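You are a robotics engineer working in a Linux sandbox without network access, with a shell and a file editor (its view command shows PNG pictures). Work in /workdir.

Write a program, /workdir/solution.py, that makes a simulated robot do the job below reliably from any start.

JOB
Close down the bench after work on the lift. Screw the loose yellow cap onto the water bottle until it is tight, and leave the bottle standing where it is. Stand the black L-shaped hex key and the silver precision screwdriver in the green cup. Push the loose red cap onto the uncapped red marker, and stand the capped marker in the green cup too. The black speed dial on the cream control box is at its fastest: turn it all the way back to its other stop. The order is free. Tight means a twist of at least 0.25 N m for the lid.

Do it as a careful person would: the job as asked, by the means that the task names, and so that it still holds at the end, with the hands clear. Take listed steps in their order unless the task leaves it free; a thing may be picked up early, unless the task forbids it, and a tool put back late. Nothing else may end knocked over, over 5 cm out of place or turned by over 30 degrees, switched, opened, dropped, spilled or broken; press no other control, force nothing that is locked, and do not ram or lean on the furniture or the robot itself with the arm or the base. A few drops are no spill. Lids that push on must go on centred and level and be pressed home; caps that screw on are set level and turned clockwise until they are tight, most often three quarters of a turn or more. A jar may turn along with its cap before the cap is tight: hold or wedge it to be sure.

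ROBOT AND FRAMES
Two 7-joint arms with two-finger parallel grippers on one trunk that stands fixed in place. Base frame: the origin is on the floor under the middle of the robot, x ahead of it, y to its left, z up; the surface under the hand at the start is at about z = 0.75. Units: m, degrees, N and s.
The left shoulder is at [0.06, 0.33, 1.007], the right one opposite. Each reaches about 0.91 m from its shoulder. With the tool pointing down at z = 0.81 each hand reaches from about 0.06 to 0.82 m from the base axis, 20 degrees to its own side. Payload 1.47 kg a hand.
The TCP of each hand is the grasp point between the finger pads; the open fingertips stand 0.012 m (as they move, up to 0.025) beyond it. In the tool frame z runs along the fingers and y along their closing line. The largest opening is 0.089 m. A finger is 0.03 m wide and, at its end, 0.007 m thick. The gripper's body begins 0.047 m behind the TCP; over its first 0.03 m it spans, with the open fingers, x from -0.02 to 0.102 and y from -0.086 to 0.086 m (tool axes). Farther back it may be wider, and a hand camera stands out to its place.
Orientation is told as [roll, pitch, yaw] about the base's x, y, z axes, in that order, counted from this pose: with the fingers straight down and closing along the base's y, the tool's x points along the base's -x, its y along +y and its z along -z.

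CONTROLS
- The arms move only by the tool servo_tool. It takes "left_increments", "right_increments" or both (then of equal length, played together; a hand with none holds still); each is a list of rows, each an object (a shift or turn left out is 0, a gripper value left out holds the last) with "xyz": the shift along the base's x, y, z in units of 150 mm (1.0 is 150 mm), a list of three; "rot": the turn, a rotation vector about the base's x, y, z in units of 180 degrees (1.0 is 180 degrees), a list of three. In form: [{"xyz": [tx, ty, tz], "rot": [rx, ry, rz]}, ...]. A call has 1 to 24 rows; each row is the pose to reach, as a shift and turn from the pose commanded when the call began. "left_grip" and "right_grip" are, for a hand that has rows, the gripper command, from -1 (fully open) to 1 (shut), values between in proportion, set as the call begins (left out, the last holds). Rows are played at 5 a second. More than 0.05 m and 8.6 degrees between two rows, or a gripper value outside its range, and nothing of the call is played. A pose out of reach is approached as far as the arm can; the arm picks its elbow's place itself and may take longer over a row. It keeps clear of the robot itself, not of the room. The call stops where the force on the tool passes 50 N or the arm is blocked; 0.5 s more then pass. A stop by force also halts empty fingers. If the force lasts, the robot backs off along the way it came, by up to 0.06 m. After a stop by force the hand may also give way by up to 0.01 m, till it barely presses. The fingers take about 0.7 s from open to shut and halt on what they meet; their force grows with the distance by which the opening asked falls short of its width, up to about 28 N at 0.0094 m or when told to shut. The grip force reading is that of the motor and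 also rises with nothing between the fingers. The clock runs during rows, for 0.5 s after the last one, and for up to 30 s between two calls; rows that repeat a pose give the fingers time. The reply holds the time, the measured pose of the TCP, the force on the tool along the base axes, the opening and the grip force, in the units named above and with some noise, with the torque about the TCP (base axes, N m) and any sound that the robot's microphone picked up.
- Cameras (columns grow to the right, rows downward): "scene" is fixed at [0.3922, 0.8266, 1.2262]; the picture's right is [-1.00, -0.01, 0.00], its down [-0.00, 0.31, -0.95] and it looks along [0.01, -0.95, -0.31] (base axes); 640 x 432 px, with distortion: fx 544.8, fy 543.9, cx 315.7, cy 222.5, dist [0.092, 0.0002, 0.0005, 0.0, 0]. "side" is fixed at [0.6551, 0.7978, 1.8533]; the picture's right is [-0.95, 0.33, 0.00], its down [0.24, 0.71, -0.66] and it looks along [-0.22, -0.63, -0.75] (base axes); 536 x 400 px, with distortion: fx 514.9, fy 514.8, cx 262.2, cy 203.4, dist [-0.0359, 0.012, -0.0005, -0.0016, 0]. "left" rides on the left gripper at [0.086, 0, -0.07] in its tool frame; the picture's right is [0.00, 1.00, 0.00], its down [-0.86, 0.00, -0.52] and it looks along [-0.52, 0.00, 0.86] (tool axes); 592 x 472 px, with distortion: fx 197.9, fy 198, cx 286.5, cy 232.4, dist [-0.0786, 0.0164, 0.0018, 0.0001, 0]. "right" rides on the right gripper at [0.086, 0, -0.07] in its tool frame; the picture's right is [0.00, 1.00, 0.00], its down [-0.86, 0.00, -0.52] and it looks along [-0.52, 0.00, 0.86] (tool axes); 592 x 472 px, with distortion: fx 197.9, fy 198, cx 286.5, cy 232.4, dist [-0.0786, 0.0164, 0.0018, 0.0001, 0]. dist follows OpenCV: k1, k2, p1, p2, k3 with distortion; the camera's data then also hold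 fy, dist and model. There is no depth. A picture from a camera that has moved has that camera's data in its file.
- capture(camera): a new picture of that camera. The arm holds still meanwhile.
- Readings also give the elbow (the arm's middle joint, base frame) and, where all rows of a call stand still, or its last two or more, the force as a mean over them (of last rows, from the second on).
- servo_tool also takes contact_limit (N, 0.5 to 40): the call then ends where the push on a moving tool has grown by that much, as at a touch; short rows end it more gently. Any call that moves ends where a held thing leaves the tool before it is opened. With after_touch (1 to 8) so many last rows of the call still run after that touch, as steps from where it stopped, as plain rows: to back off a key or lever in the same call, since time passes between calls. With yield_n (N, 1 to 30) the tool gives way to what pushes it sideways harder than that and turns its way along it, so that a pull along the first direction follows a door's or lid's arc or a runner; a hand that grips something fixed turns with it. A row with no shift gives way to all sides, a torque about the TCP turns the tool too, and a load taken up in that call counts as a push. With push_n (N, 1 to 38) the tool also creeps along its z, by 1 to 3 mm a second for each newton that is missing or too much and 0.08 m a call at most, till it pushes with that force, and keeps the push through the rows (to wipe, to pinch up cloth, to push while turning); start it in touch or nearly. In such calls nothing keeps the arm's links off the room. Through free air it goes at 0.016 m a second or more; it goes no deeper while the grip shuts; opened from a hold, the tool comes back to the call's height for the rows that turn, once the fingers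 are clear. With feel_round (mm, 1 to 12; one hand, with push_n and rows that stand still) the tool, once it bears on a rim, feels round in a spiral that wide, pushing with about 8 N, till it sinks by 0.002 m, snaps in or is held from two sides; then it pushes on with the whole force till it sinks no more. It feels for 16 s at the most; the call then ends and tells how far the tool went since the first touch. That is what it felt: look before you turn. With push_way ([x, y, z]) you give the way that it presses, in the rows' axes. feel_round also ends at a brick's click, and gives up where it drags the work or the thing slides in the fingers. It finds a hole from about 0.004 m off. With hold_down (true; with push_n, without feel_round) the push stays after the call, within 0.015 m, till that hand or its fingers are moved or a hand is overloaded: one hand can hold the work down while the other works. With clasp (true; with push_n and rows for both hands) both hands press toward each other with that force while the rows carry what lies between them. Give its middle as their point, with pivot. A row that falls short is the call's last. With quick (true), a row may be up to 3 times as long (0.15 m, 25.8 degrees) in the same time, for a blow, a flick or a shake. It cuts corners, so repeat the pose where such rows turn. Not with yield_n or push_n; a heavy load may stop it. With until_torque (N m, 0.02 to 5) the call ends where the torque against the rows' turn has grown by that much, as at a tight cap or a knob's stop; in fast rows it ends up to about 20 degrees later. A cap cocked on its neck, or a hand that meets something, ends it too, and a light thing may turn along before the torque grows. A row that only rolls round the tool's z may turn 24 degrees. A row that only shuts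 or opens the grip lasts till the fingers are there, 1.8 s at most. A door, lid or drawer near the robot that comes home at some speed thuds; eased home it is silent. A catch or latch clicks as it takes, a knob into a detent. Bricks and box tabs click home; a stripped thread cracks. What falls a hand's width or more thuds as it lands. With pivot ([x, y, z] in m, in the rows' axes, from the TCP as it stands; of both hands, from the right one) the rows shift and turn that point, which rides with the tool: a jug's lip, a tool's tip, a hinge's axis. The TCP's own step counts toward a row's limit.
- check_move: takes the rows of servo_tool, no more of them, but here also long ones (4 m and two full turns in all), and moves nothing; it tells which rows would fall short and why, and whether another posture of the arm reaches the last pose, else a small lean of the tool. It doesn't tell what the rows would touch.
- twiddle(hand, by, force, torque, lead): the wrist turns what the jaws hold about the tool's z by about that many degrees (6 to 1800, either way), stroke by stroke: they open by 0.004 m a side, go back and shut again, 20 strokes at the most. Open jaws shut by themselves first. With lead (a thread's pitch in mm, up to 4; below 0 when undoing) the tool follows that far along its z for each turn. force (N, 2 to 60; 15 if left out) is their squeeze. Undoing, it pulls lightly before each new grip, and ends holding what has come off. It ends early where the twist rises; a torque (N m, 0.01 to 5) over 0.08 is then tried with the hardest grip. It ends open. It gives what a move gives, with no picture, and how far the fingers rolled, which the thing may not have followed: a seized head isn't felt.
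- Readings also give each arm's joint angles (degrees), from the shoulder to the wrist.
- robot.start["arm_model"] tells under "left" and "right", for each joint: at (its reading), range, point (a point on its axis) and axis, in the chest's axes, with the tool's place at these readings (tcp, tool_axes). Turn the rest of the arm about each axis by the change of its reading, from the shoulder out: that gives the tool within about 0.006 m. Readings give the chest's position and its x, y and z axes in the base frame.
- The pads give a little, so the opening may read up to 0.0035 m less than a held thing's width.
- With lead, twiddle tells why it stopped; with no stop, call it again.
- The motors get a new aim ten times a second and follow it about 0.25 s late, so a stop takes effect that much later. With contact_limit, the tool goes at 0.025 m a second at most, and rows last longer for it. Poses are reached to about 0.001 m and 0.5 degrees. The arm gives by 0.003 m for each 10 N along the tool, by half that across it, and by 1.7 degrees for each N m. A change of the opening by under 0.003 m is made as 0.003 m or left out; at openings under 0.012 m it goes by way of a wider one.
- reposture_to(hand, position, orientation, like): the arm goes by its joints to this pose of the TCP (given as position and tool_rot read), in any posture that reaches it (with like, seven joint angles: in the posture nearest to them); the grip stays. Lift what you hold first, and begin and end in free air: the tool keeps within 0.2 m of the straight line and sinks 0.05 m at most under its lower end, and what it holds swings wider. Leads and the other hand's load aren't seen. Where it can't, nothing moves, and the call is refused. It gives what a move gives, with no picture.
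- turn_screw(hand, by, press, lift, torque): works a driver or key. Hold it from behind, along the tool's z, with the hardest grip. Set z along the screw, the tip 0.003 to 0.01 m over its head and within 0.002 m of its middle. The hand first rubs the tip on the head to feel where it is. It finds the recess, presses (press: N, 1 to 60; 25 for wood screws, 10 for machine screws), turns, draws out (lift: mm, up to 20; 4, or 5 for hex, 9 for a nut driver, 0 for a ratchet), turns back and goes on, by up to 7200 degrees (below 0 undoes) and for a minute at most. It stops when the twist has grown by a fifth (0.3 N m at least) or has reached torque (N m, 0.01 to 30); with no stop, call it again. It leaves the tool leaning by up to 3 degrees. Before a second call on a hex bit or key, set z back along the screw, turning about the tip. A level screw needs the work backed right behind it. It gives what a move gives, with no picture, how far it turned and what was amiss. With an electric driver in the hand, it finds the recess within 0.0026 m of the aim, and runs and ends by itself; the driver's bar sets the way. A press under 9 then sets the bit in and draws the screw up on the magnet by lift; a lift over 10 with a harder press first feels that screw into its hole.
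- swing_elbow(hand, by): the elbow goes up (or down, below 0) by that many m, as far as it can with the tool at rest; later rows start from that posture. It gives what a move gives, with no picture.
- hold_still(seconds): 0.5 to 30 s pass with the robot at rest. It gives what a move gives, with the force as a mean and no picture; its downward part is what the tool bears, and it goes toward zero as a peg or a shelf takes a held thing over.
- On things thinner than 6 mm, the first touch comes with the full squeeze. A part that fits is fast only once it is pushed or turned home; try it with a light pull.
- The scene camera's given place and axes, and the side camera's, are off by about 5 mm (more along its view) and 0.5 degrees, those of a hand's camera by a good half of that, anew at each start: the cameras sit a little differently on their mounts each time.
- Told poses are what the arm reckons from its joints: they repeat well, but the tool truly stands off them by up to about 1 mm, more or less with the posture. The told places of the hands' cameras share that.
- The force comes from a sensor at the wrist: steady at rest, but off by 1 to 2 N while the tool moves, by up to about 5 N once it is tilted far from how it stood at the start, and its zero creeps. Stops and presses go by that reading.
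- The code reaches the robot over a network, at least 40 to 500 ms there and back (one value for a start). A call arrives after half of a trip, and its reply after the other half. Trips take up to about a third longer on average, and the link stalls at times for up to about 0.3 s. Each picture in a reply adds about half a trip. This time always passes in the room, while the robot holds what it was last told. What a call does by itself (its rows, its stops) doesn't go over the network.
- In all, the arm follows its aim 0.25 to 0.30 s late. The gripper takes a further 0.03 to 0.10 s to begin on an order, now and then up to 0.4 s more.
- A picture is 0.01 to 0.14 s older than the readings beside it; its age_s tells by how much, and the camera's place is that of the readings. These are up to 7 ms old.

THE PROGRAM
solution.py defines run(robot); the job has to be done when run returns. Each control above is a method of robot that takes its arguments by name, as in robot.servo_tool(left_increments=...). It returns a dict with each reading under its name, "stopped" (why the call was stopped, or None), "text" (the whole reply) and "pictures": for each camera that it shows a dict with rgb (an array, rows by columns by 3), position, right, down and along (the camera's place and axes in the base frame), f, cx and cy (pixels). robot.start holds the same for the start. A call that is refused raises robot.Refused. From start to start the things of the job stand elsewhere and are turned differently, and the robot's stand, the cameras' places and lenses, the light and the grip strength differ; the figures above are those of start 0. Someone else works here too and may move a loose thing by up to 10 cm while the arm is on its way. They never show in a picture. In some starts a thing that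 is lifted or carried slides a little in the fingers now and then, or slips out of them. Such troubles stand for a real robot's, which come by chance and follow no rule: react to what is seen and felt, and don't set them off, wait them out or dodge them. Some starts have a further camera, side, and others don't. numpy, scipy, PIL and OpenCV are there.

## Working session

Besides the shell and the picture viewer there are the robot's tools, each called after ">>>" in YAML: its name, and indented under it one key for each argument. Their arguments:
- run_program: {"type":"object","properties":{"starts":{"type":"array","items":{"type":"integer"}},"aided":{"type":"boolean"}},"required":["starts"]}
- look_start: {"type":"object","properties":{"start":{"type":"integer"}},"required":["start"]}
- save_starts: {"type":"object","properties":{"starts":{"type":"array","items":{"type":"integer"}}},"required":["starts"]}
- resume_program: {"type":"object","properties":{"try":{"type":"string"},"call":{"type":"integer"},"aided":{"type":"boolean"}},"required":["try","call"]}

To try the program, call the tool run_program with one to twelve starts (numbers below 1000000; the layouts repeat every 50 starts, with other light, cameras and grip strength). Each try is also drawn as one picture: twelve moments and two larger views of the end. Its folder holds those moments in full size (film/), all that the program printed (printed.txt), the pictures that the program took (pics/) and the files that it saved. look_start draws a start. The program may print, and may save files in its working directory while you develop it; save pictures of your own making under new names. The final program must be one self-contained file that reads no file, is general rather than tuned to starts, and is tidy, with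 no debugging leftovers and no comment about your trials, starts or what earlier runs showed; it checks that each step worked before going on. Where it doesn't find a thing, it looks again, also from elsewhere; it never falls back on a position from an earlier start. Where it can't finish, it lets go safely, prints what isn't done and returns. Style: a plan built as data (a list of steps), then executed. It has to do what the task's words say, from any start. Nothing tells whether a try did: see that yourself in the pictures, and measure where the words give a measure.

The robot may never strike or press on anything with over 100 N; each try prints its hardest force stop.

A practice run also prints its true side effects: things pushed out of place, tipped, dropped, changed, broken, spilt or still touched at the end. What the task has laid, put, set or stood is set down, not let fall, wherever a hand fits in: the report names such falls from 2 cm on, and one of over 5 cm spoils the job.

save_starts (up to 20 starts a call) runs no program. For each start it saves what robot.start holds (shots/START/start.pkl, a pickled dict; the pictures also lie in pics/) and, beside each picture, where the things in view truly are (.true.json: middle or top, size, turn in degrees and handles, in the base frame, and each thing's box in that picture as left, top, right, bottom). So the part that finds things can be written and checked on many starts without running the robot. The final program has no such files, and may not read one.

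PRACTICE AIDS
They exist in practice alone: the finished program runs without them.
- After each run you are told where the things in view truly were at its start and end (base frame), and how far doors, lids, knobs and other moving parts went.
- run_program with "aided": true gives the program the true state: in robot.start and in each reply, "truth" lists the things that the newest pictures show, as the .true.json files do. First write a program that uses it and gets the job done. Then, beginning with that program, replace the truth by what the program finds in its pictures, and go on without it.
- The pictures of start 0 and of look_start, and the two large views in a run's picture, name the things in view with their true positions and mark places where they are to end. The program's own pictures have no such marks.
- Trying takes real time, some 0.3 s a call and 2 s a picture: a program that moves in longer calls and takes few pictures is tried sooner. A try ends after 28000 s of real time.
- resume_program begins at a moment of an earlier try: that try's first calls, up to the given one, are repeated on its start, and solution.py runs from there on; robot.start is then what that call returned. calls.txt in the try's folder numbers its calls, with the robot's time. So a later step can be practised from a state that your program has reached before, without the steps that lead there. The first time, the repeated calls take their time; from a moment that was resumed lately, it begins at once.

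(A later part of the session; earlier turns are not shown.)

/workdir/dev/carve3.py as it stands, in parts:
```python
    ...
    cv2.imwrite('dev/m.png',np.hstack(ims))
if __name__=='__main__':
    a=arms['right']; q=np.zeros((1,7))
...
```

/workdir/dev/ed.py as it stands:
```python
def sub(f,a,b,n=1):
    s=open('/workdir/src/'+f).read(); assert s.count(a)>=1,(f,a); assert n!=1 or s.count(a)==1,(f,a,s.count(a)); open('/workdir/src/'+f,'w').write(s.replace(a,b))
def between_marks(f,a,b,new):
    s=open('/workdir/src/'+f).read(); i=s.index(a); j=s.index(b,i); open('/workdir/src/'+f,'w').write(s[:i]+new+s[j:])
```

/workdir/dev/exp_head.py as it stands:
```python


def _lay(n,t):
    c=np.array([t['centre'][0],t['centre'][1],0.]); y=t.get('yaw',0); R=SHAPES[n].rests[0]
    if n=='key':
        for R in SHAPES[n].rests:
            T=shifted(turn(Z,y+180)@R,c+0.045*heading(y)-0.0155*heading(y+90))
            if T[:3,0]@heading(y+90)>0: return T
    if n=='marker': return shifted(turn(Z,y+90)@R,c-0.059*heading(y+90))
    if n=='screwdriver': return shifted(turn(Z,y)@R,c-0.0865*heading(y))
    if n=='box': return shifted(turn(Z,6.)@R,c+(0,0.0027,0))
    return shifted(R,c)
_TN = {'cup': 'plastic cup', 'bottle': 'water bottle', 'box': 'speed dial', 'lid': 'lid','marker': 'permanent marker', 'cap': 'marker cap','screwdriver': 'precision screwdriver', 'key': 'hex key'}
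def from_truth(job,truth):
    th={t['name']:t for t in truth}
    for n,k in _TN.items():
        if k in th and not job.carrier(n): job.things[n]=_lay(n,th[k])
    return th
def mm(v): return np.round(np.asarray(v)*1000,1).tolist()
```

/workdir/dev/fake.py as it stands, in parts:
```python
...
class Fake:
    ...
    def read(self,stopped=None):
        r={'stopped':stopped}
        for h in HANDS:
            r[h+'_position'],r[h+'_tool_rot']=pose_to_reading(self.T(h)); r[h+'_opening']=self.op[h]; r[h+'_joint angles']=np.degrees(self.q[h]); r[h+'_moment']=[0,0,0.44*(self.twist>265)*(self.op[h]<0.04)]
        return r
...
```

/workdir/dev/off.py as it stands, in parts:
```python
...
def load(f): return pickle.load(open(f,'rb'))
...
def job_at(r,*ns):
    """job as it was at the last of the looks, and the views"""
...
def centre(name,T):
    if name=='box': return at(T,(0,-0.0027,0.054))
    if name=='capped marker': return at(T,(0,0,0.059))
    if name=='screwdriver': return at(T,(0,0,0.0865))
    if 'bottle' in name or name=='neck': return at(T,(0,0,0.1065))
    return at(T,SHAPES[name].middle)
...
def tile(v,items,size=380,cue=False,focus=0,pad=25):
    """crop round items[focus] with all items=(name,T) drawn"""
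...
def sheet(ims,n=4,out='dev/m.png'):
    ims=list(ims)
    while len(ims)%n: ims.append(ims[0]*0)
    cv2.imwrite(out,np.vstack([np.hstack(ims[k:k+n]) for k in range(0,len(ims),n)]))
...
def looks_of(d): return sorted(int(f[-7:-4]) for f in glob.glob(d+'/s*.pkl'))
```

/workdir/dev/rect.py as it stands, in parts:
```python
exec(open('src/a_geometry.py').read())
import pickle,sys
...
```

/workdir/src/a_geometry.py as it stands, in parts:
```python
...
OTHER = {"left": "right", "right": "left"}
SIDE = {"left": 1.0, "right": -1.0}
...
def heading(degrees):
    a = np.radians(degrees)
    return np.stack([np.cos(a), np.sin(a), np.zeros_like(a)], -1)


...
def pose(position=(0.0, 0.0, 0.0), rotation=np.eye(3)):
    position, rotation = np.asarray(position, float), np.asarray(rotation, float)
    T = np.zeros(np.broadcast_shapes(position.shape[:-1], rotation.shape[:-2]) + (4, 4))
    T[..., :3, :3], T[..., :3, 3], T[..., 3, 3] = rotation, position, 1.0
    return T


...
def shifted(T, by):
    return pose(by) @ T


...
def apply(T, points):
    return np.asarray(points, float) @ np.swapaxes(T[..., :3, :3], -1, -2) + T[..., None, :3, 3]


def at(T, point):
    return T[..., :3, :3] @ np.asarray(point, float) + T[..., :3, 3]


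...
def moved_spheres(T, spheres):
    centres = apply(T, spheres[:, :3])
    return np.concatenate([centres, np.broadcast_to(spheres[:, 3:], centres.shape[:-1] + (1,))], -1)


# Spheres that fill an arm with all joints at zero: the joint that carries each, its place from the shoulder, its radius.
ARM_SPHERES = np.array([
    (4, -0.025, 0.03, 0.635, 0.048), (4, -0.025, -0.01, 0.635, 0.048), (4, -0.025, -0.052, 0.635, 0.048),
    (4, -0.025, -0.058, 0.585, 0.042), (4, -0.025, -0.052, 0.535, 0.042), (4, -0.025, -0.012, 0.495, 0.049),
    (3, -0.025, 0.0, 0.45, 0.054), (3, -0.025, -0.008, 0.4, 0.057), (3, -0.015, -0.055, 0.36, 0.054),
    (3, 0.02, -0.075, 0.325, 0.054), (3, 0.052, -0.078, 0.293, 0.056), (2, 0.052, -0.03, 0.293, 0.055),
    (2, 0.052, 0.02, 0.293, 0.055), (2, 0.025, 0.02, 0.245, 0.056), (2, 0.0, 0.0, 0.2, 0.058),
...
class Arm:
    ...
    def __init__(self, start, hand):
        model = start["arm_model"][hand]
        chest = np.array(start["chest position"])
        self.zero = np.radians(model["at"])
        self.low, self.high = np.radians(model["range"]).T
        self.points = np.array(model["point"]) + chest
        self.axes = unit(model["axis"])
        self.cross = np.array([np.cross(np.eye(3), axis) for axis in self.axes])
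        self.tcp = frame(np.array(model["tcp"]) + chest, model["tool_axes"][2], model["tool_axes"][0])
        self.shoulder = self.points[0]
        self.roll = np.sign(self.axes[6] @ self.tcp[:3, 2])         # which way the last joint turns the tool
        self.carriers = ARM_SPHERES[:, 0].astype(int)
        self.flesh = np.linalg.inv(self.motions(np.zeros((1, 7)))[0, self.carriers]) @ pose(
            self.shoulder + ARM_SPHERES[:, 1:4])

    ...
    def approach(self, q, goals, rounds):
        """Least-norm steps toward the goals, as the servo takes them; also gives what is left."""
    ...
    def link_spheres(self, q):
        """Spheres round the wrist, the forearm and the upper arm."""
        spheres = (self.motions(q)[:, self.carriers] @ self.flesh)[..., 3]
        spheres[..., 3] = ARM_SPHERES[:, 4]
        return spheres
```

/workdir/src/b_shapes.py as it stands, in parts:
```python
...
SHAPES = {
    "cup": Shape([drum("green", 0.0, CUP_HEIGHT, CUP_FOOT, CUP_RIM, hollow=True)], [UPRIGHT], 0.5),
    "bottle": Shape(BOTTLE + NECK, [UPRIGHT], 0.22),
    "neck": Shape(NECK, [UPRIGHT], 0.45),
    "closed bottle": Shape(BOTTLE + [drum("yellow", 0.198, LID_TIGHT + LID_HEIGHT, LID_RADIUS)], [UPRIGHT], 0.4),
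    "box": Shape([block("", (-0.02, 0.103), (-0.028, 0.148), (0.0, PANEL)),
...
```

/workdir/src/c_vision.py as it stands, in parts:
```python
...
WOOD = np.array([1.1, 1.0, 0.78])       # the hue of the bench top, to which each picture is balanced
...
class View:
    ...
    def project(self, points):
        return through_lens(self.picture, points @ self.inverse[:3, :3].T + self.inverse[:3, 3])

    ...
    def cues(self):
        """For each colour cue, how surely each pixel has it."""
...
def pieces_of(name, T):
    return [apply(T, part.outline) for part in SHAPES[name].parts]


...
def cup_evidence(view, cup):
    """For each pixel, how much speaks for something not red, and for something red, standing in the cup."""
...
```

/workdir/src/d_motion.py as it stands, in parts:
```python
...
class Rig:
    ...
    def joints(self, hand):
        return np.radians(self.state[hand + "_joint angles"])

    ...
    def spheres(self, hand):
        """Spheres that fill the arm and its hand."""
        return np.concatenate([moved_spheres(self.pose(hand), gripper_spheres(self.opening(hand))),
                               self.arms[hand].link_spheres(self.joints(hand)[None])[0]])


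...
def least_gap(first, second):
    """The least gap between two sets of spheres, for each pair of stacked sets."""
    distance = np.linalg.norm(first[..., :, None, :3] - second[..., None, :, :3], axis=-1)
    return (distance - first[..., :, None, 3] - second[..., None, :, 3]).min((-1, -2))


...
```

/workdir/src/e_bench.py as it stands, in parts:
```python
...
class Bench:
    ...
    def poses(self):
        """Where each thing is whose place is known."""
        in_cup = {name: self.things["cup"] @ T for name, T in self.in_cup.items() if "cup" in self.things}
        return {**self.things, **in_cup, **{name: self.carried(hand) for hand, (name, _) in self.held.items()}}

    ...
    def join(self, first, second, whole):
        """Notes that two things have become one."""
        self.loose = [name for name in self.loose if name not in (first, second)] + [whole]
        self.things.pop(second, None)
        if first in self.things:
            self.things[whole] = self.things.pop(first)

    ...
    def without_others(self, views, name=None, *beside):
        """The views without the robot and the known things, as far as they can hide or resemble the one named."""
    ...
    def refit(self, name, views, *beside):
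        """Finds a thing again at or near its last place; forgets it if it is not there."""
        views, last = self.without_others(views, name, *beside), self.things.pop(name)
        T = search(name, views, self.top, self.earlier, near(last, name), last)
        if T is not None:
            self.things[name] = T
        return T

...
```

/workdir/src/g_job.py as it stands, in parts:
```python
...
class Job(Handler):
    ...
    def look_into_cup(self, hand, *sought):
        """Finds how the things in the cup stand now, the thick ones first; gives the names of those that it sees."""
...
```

View /workdir/dev/m.png

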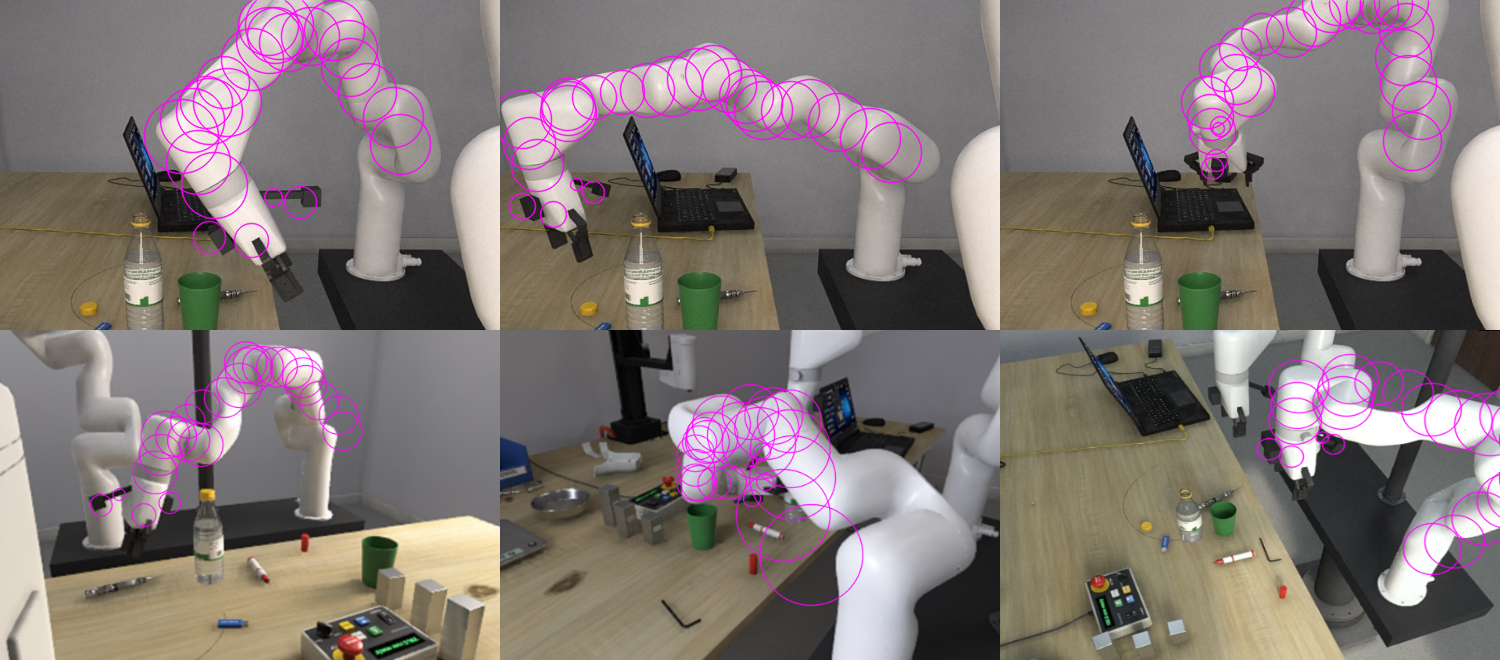

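```bash
cd /workdir && cat > dev/e1.py <<'EOF'
exec(open('dev/ed.py').read())
sub('a_geometry.py','self.shoulder + ARM_SPHERES[:, 1:4])','self.shoulder + ARM_SPHERES[:, 1:4] * (1, -SIDE[hand], 1))')
sub('a_geometry.py','# Spheres that fill an arm with all joints at zero: the joint that carries each, its place from the shoulder, its radius.','# Spheres that fill the right arm with all joints at zero: the carrying joint, the place from the shoulder, the radius.')
EOF
python dev/e1.py; python dev/t1.py; cat > dev/t2.py <<'EOF'
exec(open('dev/off.py').read())
np.set_printoptions(precision=4,suppress=True,linewidth=160)
def gaps(job,h,q):
    a=job.rig.arms[h]; S=a.link_spheres(q[None])[0]; out={}
    for n,T in job.things.items():
        g=np.linalg.norm(S[:,None,:3]-moved_spheres(T,SHAPES[n].spheres)[None,:,:3],axis=-1)-S[:,None,3]-SHAPES[n].spheres[None,:,3]
        if g.min()<0.06: out[n]=(round(1e3*g.min()),int(g.min(1).argmin()))
    out['clutter']=round(1e3*(cKDTree(job.clutter).query(S[:,:3])[0]-S[:,3]).min()); out['other']=round(1e3*least_gap(S,job.rig.spheres(OTHER[h]))); return out
job,v=job_at('027_start15',176); arm=job.rig.arms['left']; T=job.rig.pose('left'); q=job.rig.joints('left')
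for dz in (0,.01,.024): print(dz,gaps(job,'left',arm.approach(q[None],shifted(T,-dz*Z)[None],6)[0][0]))
print(SHAPES['closed bottle'].spheres[:,2].max(), SHAPES['closed bottle'].spheres[-3:])
job,v=job_at('026_start13',53); arm=job.rig.arms['left']; T=job.rig.pose('left'); q=job.rig.joints('left'); print(np.degrees(q))
for dz in (0,.03,.05,.075): print(dz,gaps(job,'left',arm.approach(q[None],(T@pose(-dz*Z))[None],6)[0][0]))
EOF
python dev/t2.py
```

```text
0 {'closed bottle': (3, 2), 'clutter': 279, 'other': 143}
0.01 {'closed bottle': (-6, 2), 'clutter': 271, 'other': 144}
0.024 {'closed bottle': (-16, 2), 'clutter': 261, 'other': 146}
0.2165 [[-0.     -0.016   0.2165  0.    ]
 [ 0.008  -0.0139  0.2165  0.    ]
 [ 0.0139 -0.008   0.2165  0.    ]]
[  19.9   61.2    7.5   72.3   65.2  106.9 -135.3]
0 {'cup': (-9, 2), 'clutter': 63, 'other': 156}
0.03 {'cup': (-8, 2), 'clutter': 35, 'other': 175}
0.05 {'cup': (0, 2), 'clutter': 17, 'other': 188}
0.075 {'cup': (16, 2), 'clutter': -3, 'other': 204}
```

View /workdir/dev/m.png

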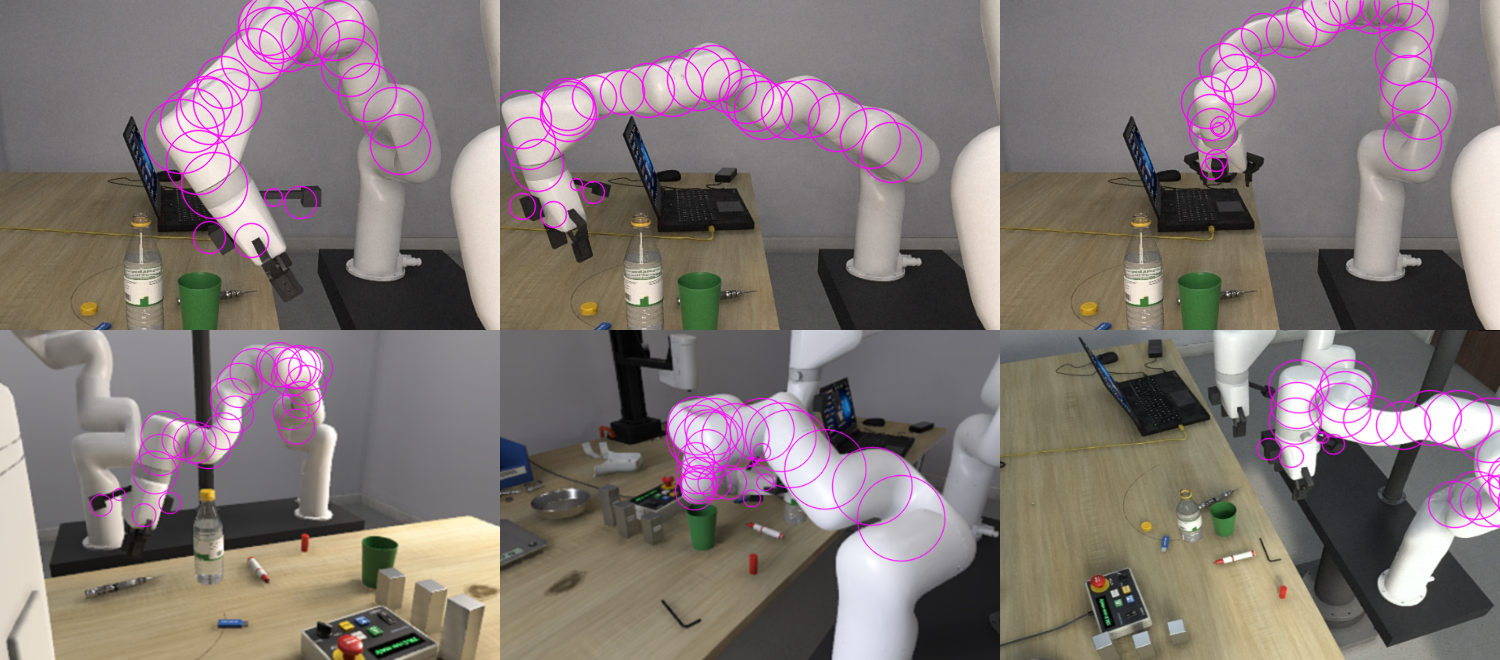

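```bash
cd /workdir && grep -h "in cup\|refit cup\|stand_in_cup\|  load " runs/027_start19/log.txt | cut -c1-140 | head -16; cat > dev/t2.py <<'EOF'
exec(open('dev/off.py').read())
r=sys.argv[1]; ims=[]
for n in eval(sys.argv[2]):
    job,(v,)=job_at(r,n); P=job.poses(); items=[('cup',P['cup'])]+[(k,P[k]) for k in job.in_cup]
    ims.append(tile(v,items[:1],370,pad=18)*0+tile(v,[items[0]],370,pad=18)); ims.append(tile(v,items,370,pad=18))
sheet(ims,4)
EOF
ls runs/027_start19/s*.pkl | sed 's/.*s\([0-9]*\).pkl/\1/' | tr '\n' ' '
```

```text
 41    99   load lid match 0.95 at [528.0, -96.0, 987.0] err [0.9, 0.9, 0.8] tilt 1/0 grip [0.9, 0.1, 28.9] [-0.02, 0.0, -1.0]
 44   102   load lid match 0.92 at [528.0, -96.0, 972.0] err [1.5, 1.3, 0.4] tilt 3/2 grip [0.8, 0.4, 29.1] [0.04, -0.02, -1.0]
 48   108   load lid match 0.94 at [528.0, -97.0, 964.0] err [1.6, 0.8, 1.2] tilt 2/0 grip [0.5, 0.5, 29.0] [0.06, -0.04, -1.0]
 96   200 stand_in_cup key
112   235   load key match 0.93 at [602.0, 208.0, 928.0] err [0.1, 0.4, 0.5] tilt 18/72 grip [-23.8, -0.2, 14.8] [0.77, -0.0, 0.63]
112   235   refit cup at [616.0, 193.0, 800.0] err [1.1, -1.3, 0.0] tilt 0/0
121   254   refit cup at [616.0, 194.0, 800.0] err [1.3, 0.1, 0.0] tilt 0/0
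121   254   in cup key sure 0.56 at [615.0, 208.0, 801.0] err [12.1, 2.4, -1.0] tilt 15/73
121   254 stand_in_cup screwdriver
135   293   load screwdriver match 0.66 at [621.0, 174.0, 959.0] err [-0.4, 0.8, 3.6] tilt 10/82 grip [89.1, 0.3, 55.4] [-0.94, -0.01, -0.35
135   293   refit cup at [615.0, 194.0, 800.0] err [0.2, 0.1, 0.0] tilt 0/0
145   315   refit cup at [617.0, 194.0, 800.0] err [1.7, 0.2, 0.0] tilt 0/0
145   315   in cup screwdriver sure 0.69 at [601.0, 203.0, 833.0] err [4.2, 6.7, -1.7] tilt 25/102
145   315   in cup key sure 0.65 at [619.0, 194.0, 799.0] err [16.1, -11.9, -3.4] tilt 16/74
180   383  load marker match 0.70 at [600.0, -263.0, 894.0] err [0.2, 0.7, 1.0] tilt 42/41 grip [-44.2, -0.1, 11.0] [0.98, 0.01, 0.22]
180   383  load cap match 0.87 at [611.0, -191.0, 980.0] err [-0.2, -0.5, 1.5] tilt 40/41 grip [-0.9, -0.1, 46.6] [0.07, 0.01, -1.0]
000 004 008 011 014 019 022 032 034 040 041 043 044 047 048 051 052 074 082 088 096 100 103 112 116 121 124 127 135 139 145 151 154 166 169 179 180 182 183 185 186 188 189 191 192 194 195 199 200 208 214 218 229 235 243 247 256 261 267 900 
```

```bash
cd /workdir && python dev/t2.py 027_start19 "(121,145,208,235,256,267)"; grep -n "def cup_evidence" -A42 src/c_vision.py; sed -n '/^def rod/,$p' src/b_shapes.py | head -60
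```

```text
428:def cup_evidence(view, cup):
429-    """For each pixel, how much speaks for something not red, and for something red, standing in the cup."""
430-    cues, wall = view.cues(), SHAPES["cup"].outline
431-    whole, mouth = view.cover([apply(cup, wall * (1.1, 1.1, 1))]), view.cover([apply(cup, wall[wall[:, 2] > 0] * 0.96)])
432-    green = cv2.GaussianBlur(view.rgb / (view.wood / WOOD).astype(np.float32), (0, 0), 0.7) @ np.float32([-0.5, 1, -0.5])
433-    green = np.maximum(green, 0) + 2
434-    around = cv2.morphologyEx(green, cv2.MORPH_CLOSE, cv2.getStructuringElement(cv2.MORPH_ELLIPSE, (15, 15)))
435-    thing = np.where(mouth, np.maximum(ramp(green / around, 0.88, 0.6), 1 - cues["green"]), cues["clutter"])
436-    trusted = view.seen & (mouth | (1 - whole) & view.backed)
437-    thing = thing * (1 - cv2.dilate(cues["red"], np.ones((5, 5))))
438-    return np.array([(1.35 * thing - 0.35) * trusted, (2 * cues["red"] - 1) * view.seen])
439-
440-
441-def explained(shape, poses, view, evidence):
442-    """For each pose of a thing in the cup, the sum of the evidence under its drawing, and the sum of its size."""
443-    parts = sorted(shape.parts, key=lambda part: at(poses[0], part.outline.mean(0))[2])
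444-    outlines = [view.project(apply(poses, part.outline[::3])) for part in parts]
445-    corners = np.concatenate(outlines, 1).reshape(-1, 2)
446-    (u, v), (right, bottom) = np.clip([corners.min(0), corners.max(0) + 2], 0, view.seen.shape[::-1]).astype(int)
447-    layers, sums = evidence[:, v:bottom, u:right], []
448-    for pieces in zip(*outlines):
449-        canvas = np.zeros(layers.shape[1:], np.uint8)
450-        for part, piece in zip(parts, pieces):
451-            paint(canvas, piece - (u, v), 1 + (part.cue == "red"))
452-        under = np.concatenate([layers[0][canvas == 1], layers[1][canvas == 2]])
453-        sums.append((under.sum(), abs(under).sum()))
454-    return np.array(sums).T
455-
456-
457-def find_bench_top(views):
458-    """The convex outline of the bare wood that the views show."""
459-    grid = level_grid((0.1, 1.2, -1.0, 1.0), TABLE, 0.005)
460-    clutter, trusted = np.swapaxes([view.at_points("clutter", grid) for view in views], 0, 1)
461-    wood = (np.sum(np.where(clutter < 0.3, 1, -2) * (trusted > 0.9), 0) > 0).astype(np.uint8)
462-    labels, count = ndimage.label(cv2.morphologyEx(wood, cv2.MORPH_OPEN, np.ones((7, 7), np.uint8)))
463-    largest = labels == 1 + np.bincount(labels.ravel(), minlength=2)[1:].argmax()
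464-    hull = cv2.convexHull(grid[largest][:, :2].astype(np.float32))
465-    return cv2.approxPolyDP(hull, 0.004, True)[:, 0].astype(float)
466-
467-
468-def find_clutter(views):
469-    """Points that fill whatever else stands on the bench: the places through which no view sees bare wood."""
470-    grid = level_grid(BENCH, TABLE, 0.006)
```

View /workdir/dev/m.png

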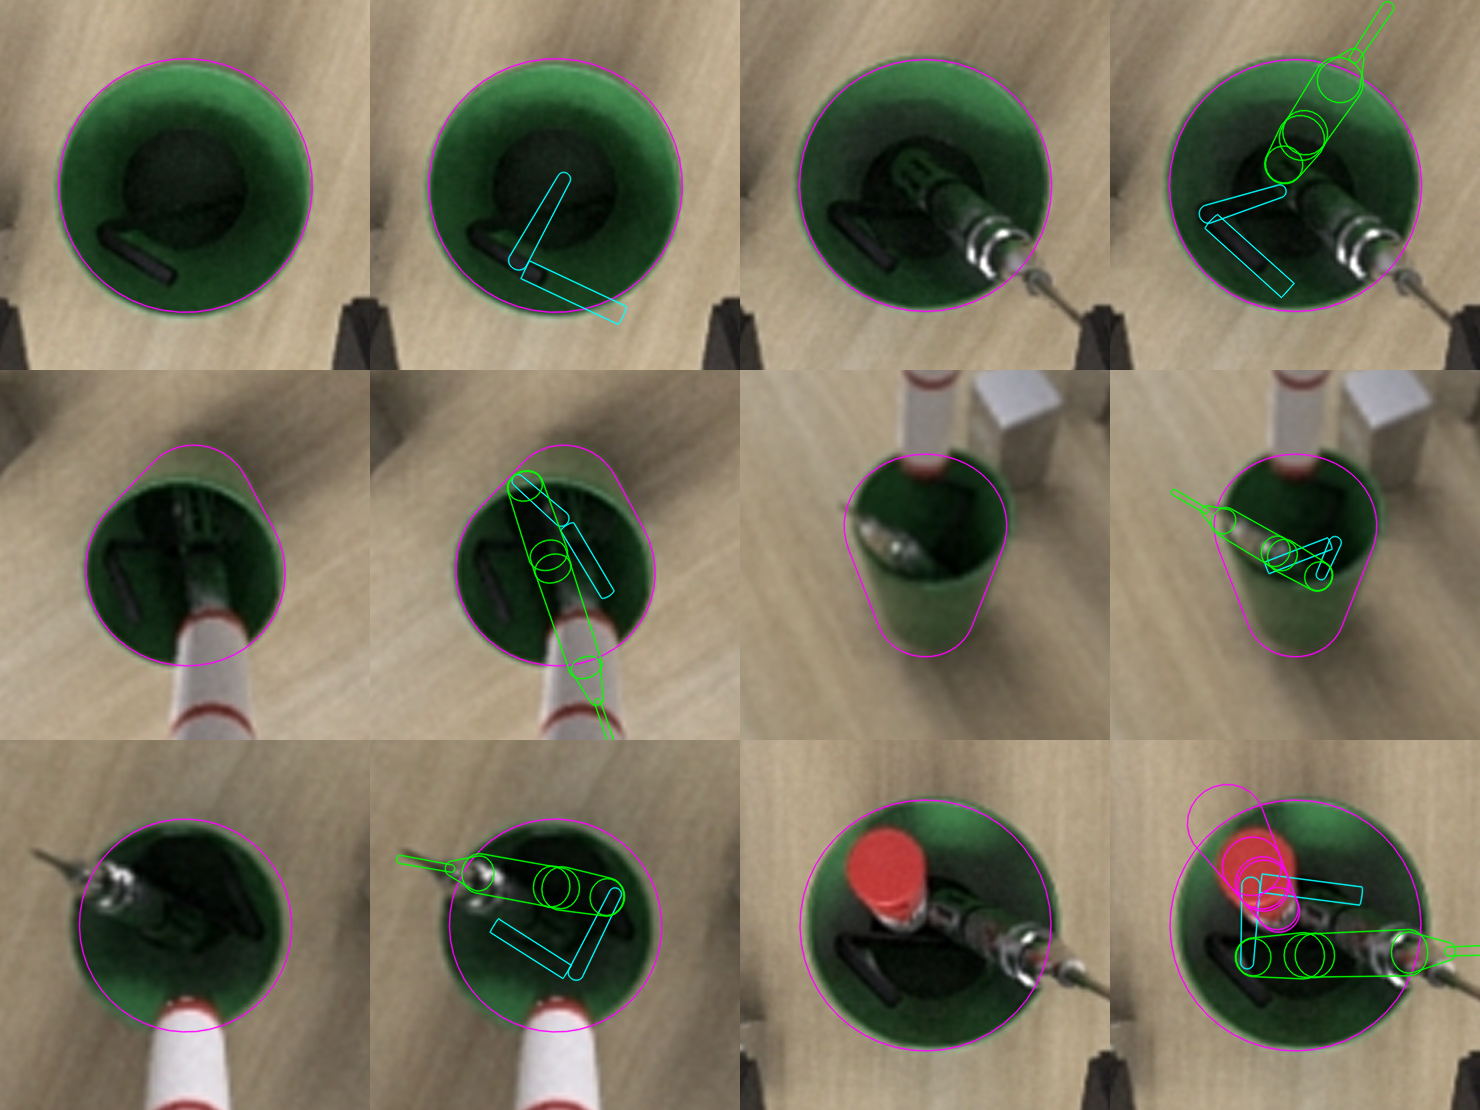

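```bash
cd /workdir && cat > dev/cupv.py <<'EOF'
exec(open('dev/off.py').read())
import re
def cuplooks(pat='runs/02[67]*'):
    out=[]
    for r in sorted(glob.glob(pat)):
        L=open(r+'/log.txt').read().splitlines(); d={}
        for l in L:
            m=re.match(r' *(\d+) +\d+ +in cup (key|screwdriver|capped marker) ',l)
            if m: d.setdefault(int(m[1]),[]).append(m[2])
        out+=[(r[5:],n,names) for n,names in d.items()]
    return out
def crop(v,cup,im,size=240):
    p=v.project(apply(cup,SHAPES['cup'].outline)); c=(p.min(0)+p.max(0))/2; k=size/(np.ptp(p,axis=0).max()+8); M=np.array([[k,0,size/2-k*c[0]],[0,k,size/2-k*c[1]]])
    return cv2.warpAffine(im,M,(size,size),flags=cv2.INTER_CUBIC),M
def drawn(v,cup,im,M,poses):
    im=im.copy()
    for n,T in poses.items():
        for piece in pieces_of(n,cup@T):
            q=v.project(piece)@M[:,:2].T+M[:,2]; cv2.polylines(im,[cv2.convexHull(np.round(q*16).astype(np.int32))],True,{'key':(255,255,0),'screwdriver':(0,200,255)}.get(n,(255,0,255)),1,cv2.LINE_AA,4)
    return im
if __name__=='__main__':
    ims=[]
    for r,n,names in [c for c in cuplooks() if len(c[2])==int(sys.argv[1])][eval('slice(%s)'%sys.argv[2])]:
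        job,(v,)=job_at(r,n); job.watch=lambda *a:v; job.make_way=lambda *a:0
        job.look_into_cup('left'); cup=job.things['cup']; ev=cup_evidence(v,cup)[0]
        g,M=crop(v,cup,(255*(v.rgb[...,::-1]/255.)**0.55).astype(np.uint8)); e,_=crop(v,cup,((ev+.35)/1.35*255).clip(0,255).astype(np.uint8)[...,None].repeat(3,-1))
        cv2.putText(g,r[9:],(2,14),0,.5,(0,0,255)); ims+=[g,drawn(v,cup,e,M,job.in_cup)]
    sheet(ims,6)
EOF
python dev/cupv.py 2 0,15; sed -n 1,104p src/b_shapes.py | grep -n -i "key\|cup" 
```

```text
58:CUP_HEIGHT, CUP_FLOOR, CUP_FOOT, CUP_RIM = 0.1, 0.003, 0.027, 0.0365
62:KEY_LENGTH, KEY_ARM, KEY_RADIUS = 0.0925, 0.0335, 0.0028
64:PANEL, KEY_TOP, DIAL_TOP, DIAL_WIDTH, DIAL_SWING = 0.045, 0.0535, 0.065, 0.007, 35.0
78:    "cup": Shape([drum("green", 0.0, CUP_HEIGHT, CUP_FOOT, CUP_RIM, hollow=True)], [UPRIGHT], 0.5),
84:                  block("", (0.023, 0.041), (0.033, 0.051), (PANEL, KEY_TOP)),
85:                  block("yellow", (-0.0063, 0.0117), (0.033, 0.051), (PANEL, KEY_TOP)),
86:                  block("blue", (-0.0063, 0.0117), (0.0666, 0.0846), (PANEL, KEY_TOP)),
87:                  block("green", (0.023, 0.041), (0.0666, 0.0846), (PANEL, KEY_TOP)),
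98:    "key": Shape([drum("steel", 0.003, KEY_LENGTH, KEY_RADIUS),
99:                  drum("steel", 0.003, KEY_ARM, KEY_RADIUS, place=turn(Y, 90.0))],
100:                 [lying(KEY_RADIUS), lying(KEY_RADIUS, -Y)], 0.55, round=False,
101:                 telltale=Shape([drum("clear", -0.005, KEY_LENGTH, 0.007),
102:                                 drum("steel", 0.007, KEY_ARM, KEY_RADIUS, place=turn(Y, 90.0))], [])),
```

View /workdir/dev/m.png

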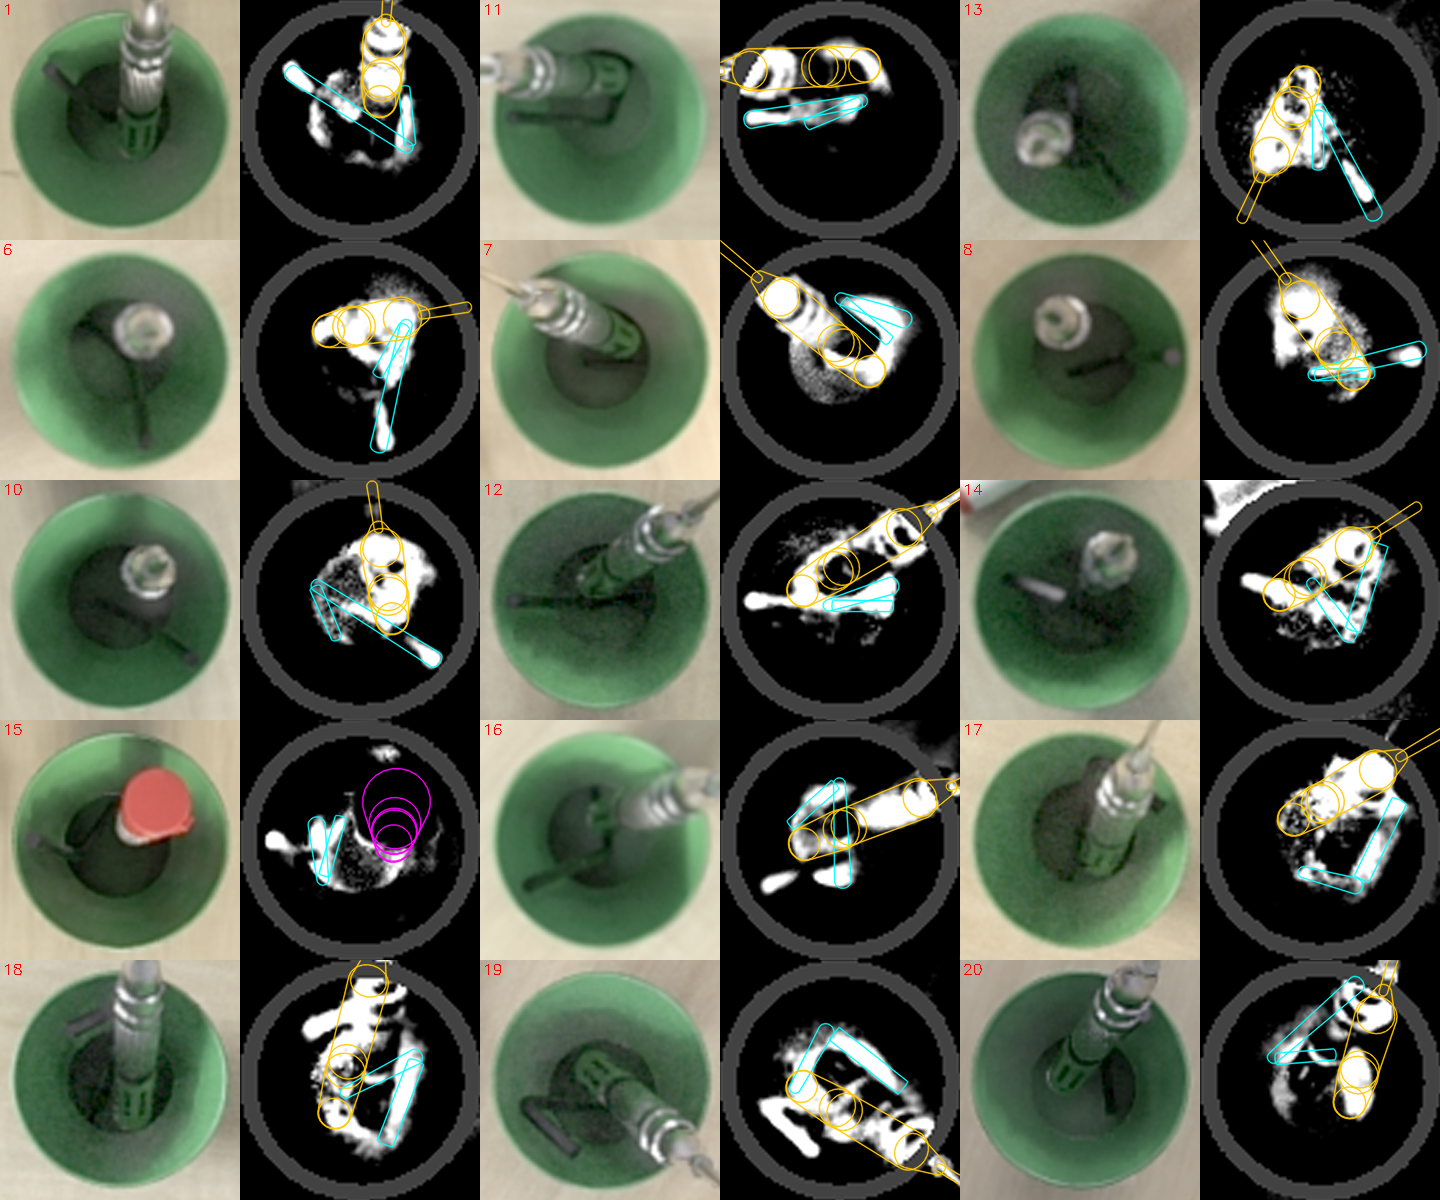

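```bash
cd /workdir && grep -n "def cues" -A48 src/c_vision.py | head -80; sed -n 90,97p src/b_shapes.py; python - <<'EOF'
exec(open('dev/cupv.py').read().split("if __name__")[0])
for r,n,names in cuplooks()[:3]:
    job,(v,)=job_at(r,n); print({k:job.truth[k] for k in ('hex key','precision screwdriver') if k in job.truth})
EOF
```

```text
157:    def cues(self):
158-        """For each colour cue, how surely each pixel has it."""
159-        if self.maps is None:
160-            self.wood = self.wood_colour()
161-            r, g, b = np.moveaxis(self.rgb / (self.wood / WOOD).astype(np.float32), 2, 0)
162-            maps = {"red": ramp((r - g - abs(g - b)) / (r + 15), 0.08, 0.45),
163-                    "yellow": ramp((b + 8) / (np.minimum(r, g) + 8), 0.72, 0.48) * ramp(r / (g + 1), 0.85, 1.0),
164-                    "green": ramp((g - np.maximum(r, b)) / (g + 12), 0.04, 0.24),
165-                    "blue": ramp((b - r) / (b + 25), 0.15, 0.35) * ramp(b / (g + 1), 1.0, 1.15)}
166-            maps["yellow"] *= ramp(g / (r + 1), 0.5, 0.62)
167-            plain = 1 - np.max(list(maps.values()), 0)
168-            glare = ramp(self.rgb[..., 0], 244, 252)
169-            grey = ramp((b + 6) / (r + 6), 0.79, 0.91) * plain
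170-            woody = np.minimum(plain, 1 - grey * (1 - glare)) * self.seen * (g > 45) + 1e-4
171-            light = (g + 1) / (cv2.blur(woody * (g + 1), (41, 41)) / cv2.blur(woody, (41, 41)))
172-            dark = np.maximum(ramp(light, 0.86, 0.52), ramp(g, 45, 25)) * plain
173-            maps["pale"] = grey * ramp(light, 0.45, 0.7) * (1 - glare * ramp(self.rgb[..., 2], 250, 238))
174-            maps["label"] = np.maximum(maps["pale"], maps["green"])
175-            maps["steel"] = np.maximum(grey * (1 - glare), dark)
176-            maps["clutter"] = np.max([maps["steel"], maps["pale"], 1 - plain], 0)
177-            self.maps = maps
178-        return self.maps
179-
180-
181-def level_grid(region, height, step):
182-    x, y = np.meshgrid(np.arange(region[0], region[1], step), np.arange(region[2], region[3], step))
183-    return np.stack([x, y, np.full_like(x, height)], -1)
184-
185-
186-def lies_within(outline, points, margin):
187-    """Which points lie, seen from above, inside a convex counterclockwise outline by that margin."""
188-    inward = unit(np.roll(outline, -1, 0) - outline)[:, ::-1] * (-1, 1)
189-    return (points[..., :2] @ inward.T - np.sum(outline * inward, 1)).min(-1) > margin
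190-
191-
192-def pieces_of(name, T):
193-    return [apply(T, part.outline) for part in SHAPES[name].parts]
194-
195-
196-# ---------------------------------------------------------------- finding things
197-
198-class Patch:
199-    """The bit of a view round a thing, in which drawings of the thing are compared with the cues."""
200-    FINE = 4
201-
202-    def __init__(self, view, shape, T, blur):
203-        self.view, self.shape, self.blur = view, shape, blur
204-        points = apply(T, np.concatenate([part.outline for part in shape.parts if part.cue]))
205-        pixels = view.project(points)
                  drum("red", 0.065, 0.075, 0.0175, 0.016, place=STOP_BUTTON),
                  drum("", 0.075, 0.082, 0.016, 0.01, place=STOP_BUTTON)], [UPRIGHT], 0.35, round=False),
    "lid": Shape([drum("yellow", 0.0, 0.0105, 0.0157), drum("yellow", 0.0105, LID_HEIGHT, 0.0157, 0.0138)],
                 [UPRIGHT, lying(LID_RADIUS)]),
    "cap": Shape([drum("red", 0.0, CAP_LENGTH, PEN_RADIUS)], [UPRIGHT, lying(PEN_RADIUS)]),
    "marker": Shape(BARREL + NIB, [lying(PEN_RADIUS)], 0.42),
    "capped marker": Shape(BARREL + [drum("red", BARREL_END, BARREL_END + CAP_LENGTH, PEN_RADIUS)],
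                           [lying(PEN_RADIUS)], 0.42),
{'hex key': {'name': 'hex key', 'centre': [0.566, -0.164, 0.8], 'size': [0.095, 0.036, 0.005], 'yaw': 123.0, 'tilt': 73, 'foot_top_z': [0.752, 0.848], 'handles': [[0.583, -0.163, 0.807]]}, 'precision screwdriver': {'name': 'precision screwdriver', 'centre': [0.374, -0.415, 0.759], 'size': [0.166, 0.018, 0.018], 'yaw': 106.0, 'tilt': 1, 'foot_top_z': [0.748, 0.769]}}
{'hex key': {'name': 'hex key', 'centre': [0.566, -0.162, 0.8], 'size': [0.095, 0.036, 0.005], 'yaw': 127.0, 'tilt': 74, 'foot_top_z': [0.752, 0.848], 'handles': [[0.583, -0.161, 0.807]]}, 'precision screwdriver': {'name': 'precision screwdriver', 'centre': [0.557, -0.167, 0.834], 'size': [0.166, 0.018, 0.018], 'yaw': -92.0, 'tilt': 69, 'foot_top_z': [0.753, 0.915]}}
{'hex key': {'name': 'hex key', 'centre': [0.566, -0.162, 0.801], 'size': [0.095, 0.036, 0.005], 'yaw': 132.0, 'tilt': 78, 'foot_top_z': [0.752, 0.85], 'handles': [[0.583, -0.163, 0.808]]}, 'precision screwdriver': {'name': 'precision screwdriver', 'centre': [0.556, -0.167, 0.834], 'size': [0.166, 0.018, 0.018], 'yaw': -91.0, 'tilt': 69, 'foot_top_z': [0.753, 0.915]}}
```

```bash
cd /workdir && cat > dev/cupe.py <<'EOF'
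exec(open('dev/cupv.py').read().split("if __name__")[0])
import os
if not os.path.exists('dev/cupcases.pkl'):
    cases=[]
    for r,n,names in cuplooks('runs/02[267]*'):
        try: job,(v,)=job_at(r,n)
        except Exception as e: continue
        if not job.in_cup or job.refit('cup',[v]) is None: continue
        v=job.without_others([v],'cup',*job.in_cup)[0]; v.cues()
        cases.append(dict(r=r,n=n,cup=job.things['cup'],in_cup=dict(job.in_cup),view=v,truth=job.truth))
    pickle.dump(cases,open('dev/cupcases.pkl','wb'))
cases=load('dev/cupcases.pkl')
def errs(c,name,T):
    t=c['truth'][_TN[name]]; W=c['cup']@T; e=np.linalg.norm((centre(name,W)-t['centre'])[:2])
    if name=='key':
        d=np.array(t['handles'][0])-W[:3,3]; e=max(e,np.linalg.norm(np.cross(d,W[:3,2])))
    h=heading(t['yaw']+(90 if 'marker' in name else 0)); a=np.radians(t['tilt'])
    ang=min(np.degrees(np.arccos(min(1,abs((s*np.cos(a)*h+np.sin(a)*Z)@W[:3,2])))) for s in(1,-1))
    return 1e3*e,ang
def run_cases(show=None,which=slice(None)):
    job=job_at('026_start1',132)[0]; E={}; ims=[]; last={}
    for c in cases[which]:
        if show and len(c['in_cup'])!=show[0] and len(c['in_cup'])>show[0]: continue
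        job.things={'cup':c['cup']}; job.held={}; job.in_cup={k:last.get((c['r'],k),T) for k,T in c['in_cup'].items()}; v=c['view']
        job.watch=lambda *a:v; job.make_way=lambda *a:0; job.refit=lambda n,*a:c['cup']; job.without_others=lambda vs,*a:vs
        seen=job.look_into_cup('left')
        for k,T in job.in_cup.items():
            last[c['r'],k]=T
            if k!='capped marker': E.setdefault((len(c['in_cup']),k),[]).append((*errs(c,k,T),k in seen))
        if show and len(c['in_cup'])==show[0]:
            ev=cup_evidence(v,c['cup'])[show[1]]; g,M=crop(v,c['cup'],(255*(v.rgb[...,::-1]/255.)**0.55).astype(np.uint8)); e,_=crop(v,c['cup'],((ev+.35)/1.35*255).clip(0,255).astype(np.uint8)[...,None].repeat(3,-1))
            cv2.putText(g,c['r'][1:3]+c['r'][9:].rjust(3)+''.join(' %d'%errs(c,k,T)[0] for k,T in job.in_cup.items()),(2,14),0,.5,(0,0,255)); ims+=[g,drawn(v,c['cup'],e,M,job.in_cup)]
    for k,e in sorted(E.items()):
        e=np.array(e); print(k,'n',len(e),'med %.1f mm %.1f deg'%tuple(np.median(e[:,:2],0)),'>6mm',(e[:,0]>6).sum(),'unseen',(e[:,2]==0).sum(),np.sort(e[:,0]).round().astype(int)[-8:])
    if show: sheet(ims[:36],6)
if __name__=='__main__': print(len(cases)); run_cases()
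EOF
time python dev/cupe.py
```

```text
66
(1, 'key') n 22 med 12.7 mm 16.0 deg >6mm 16 unseen 3 [16 16 17 21 22 24 24 37]
(2, 'key') n 22 med 19.1 mm 17.5 deg >6mm 19 unseen 1 [21 21 23 23 23 25 26 28]
(2, 'screwdriver') n 21 med 6.8 mm 13.6 deg >6mm 12 unseen 0 [ 7  8  8  8  8  8 11 11]
(3, 'key') n 22 med 20.8 mm 16.7 deg >6mm 21 unseen 8 [23 25 26 26 27 28 33 37]
(3, 'screwdriver') n 22 med 5.5 mm 11.4 deg >6mm 10 unseen 0 [ 8  8  8  9 12 13 14 25]
real	0m49.623s
user	0m46.379s
sys	0m3.369s
```

```bash
cd /workdir && python - <<'EOF'
exec(open('dev/off.py').read())
for r in ('026_start1','026_start7','027_start10','027_start19'):
    job,_=job_at(r,looks_of('runs/'+r)[6]); t=job.truth.get('hex key'); T=job.things['key']
    print(mm(at(np.linalg.inv(T),t['handles'][0])),mm(at(np.linalg.inv(T),t['centre'])),mm(SHAPES['key'].middle),job.truth['precision screwdriver'].get('handles'))
EOF
```

```text
[1.1, 0.8, 55.0] [16.7, 0.8, 45.8] [15.4, 0.0, 44.8] None
[0.2, 0.8, 54.8] [15.4, 0.8, 45.4] [15.4, 0.0, 44.8] None
[2.1, 0.8, 54.2] [17.1, 0.8, 44.1] [15.4, 0.0, 44.8] None
[1.3, 0.8, 55.0] [16.4, 0.8, 45.2] [15.4, 0.0, 44.8] None
```

```bash
cd /workdir && cat > dev/cupx.py <<'EOF'
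exec(open('dev/cupe.py').read().split("if __name__=='__main__': print")[0])
def disc(n): return cv2.getStructuringElement(cv2.MORPH_ELLIPSE,(n,n))
ims=[]
for c in [c for c in cases if len(c['in_cup'])==int(sys.argv[1])][eval('slice(%s)'%sys.argv[2])]:
    v=c['view']; cup=c['cup']; rgb=cv2.GaussianBlur(v.rgb.astype(np.float32),(0,0),0.9)
    L=np.log(rgb[...,1]+6); ridge=cv2.morphologyEx(L,cv2.MORPH_BLACKHAT,disc(13))
    g,M=crop(v,cup,(255*(v.rgb[...,::-1]/255.)**0.5).astype(np.uint8))
    t=c['truth']['hex key']; 
    e,_=crop(v,cup,(ridge/0.4*255).clip(0,255).astype(np.uint8)[...,None].repeat(3,-1))
    w=rgb/(v.wood/WOOD); ch=np.log(w[...,1]+6)-np.log((w[...,0]+w[...,2])/2+6); cr=cv2.morphologyEx(ch.astype(np.float32),cv2.MORPH_BLACKHAT,disc(13))
    f,_=crop(v,cup,(cr/0.4*255).clip(0,255).astype(np.uint8)[...,None].repeat(3,-1))
    for P,col in((t['centre'],(0,0,255)),(t['handles'][0],(255,255,0))):
        q=v.project(np.array([P]))[0]@M[:,:2].T+M[:,2]; cv2.circle(e,tuple(map(int,q)),3,col,1)
    cv2.putText(g,c['r'][1:3]+c['r'][9:].rjust(3)+' k%.1f'%M[0,0],(2,14),0,.5,(0,0,255)); ims+=[g,e,f]
sheet(ims,6)
EOF
python dev/cupx.py 1 10,22
```

```text
(no output)
```

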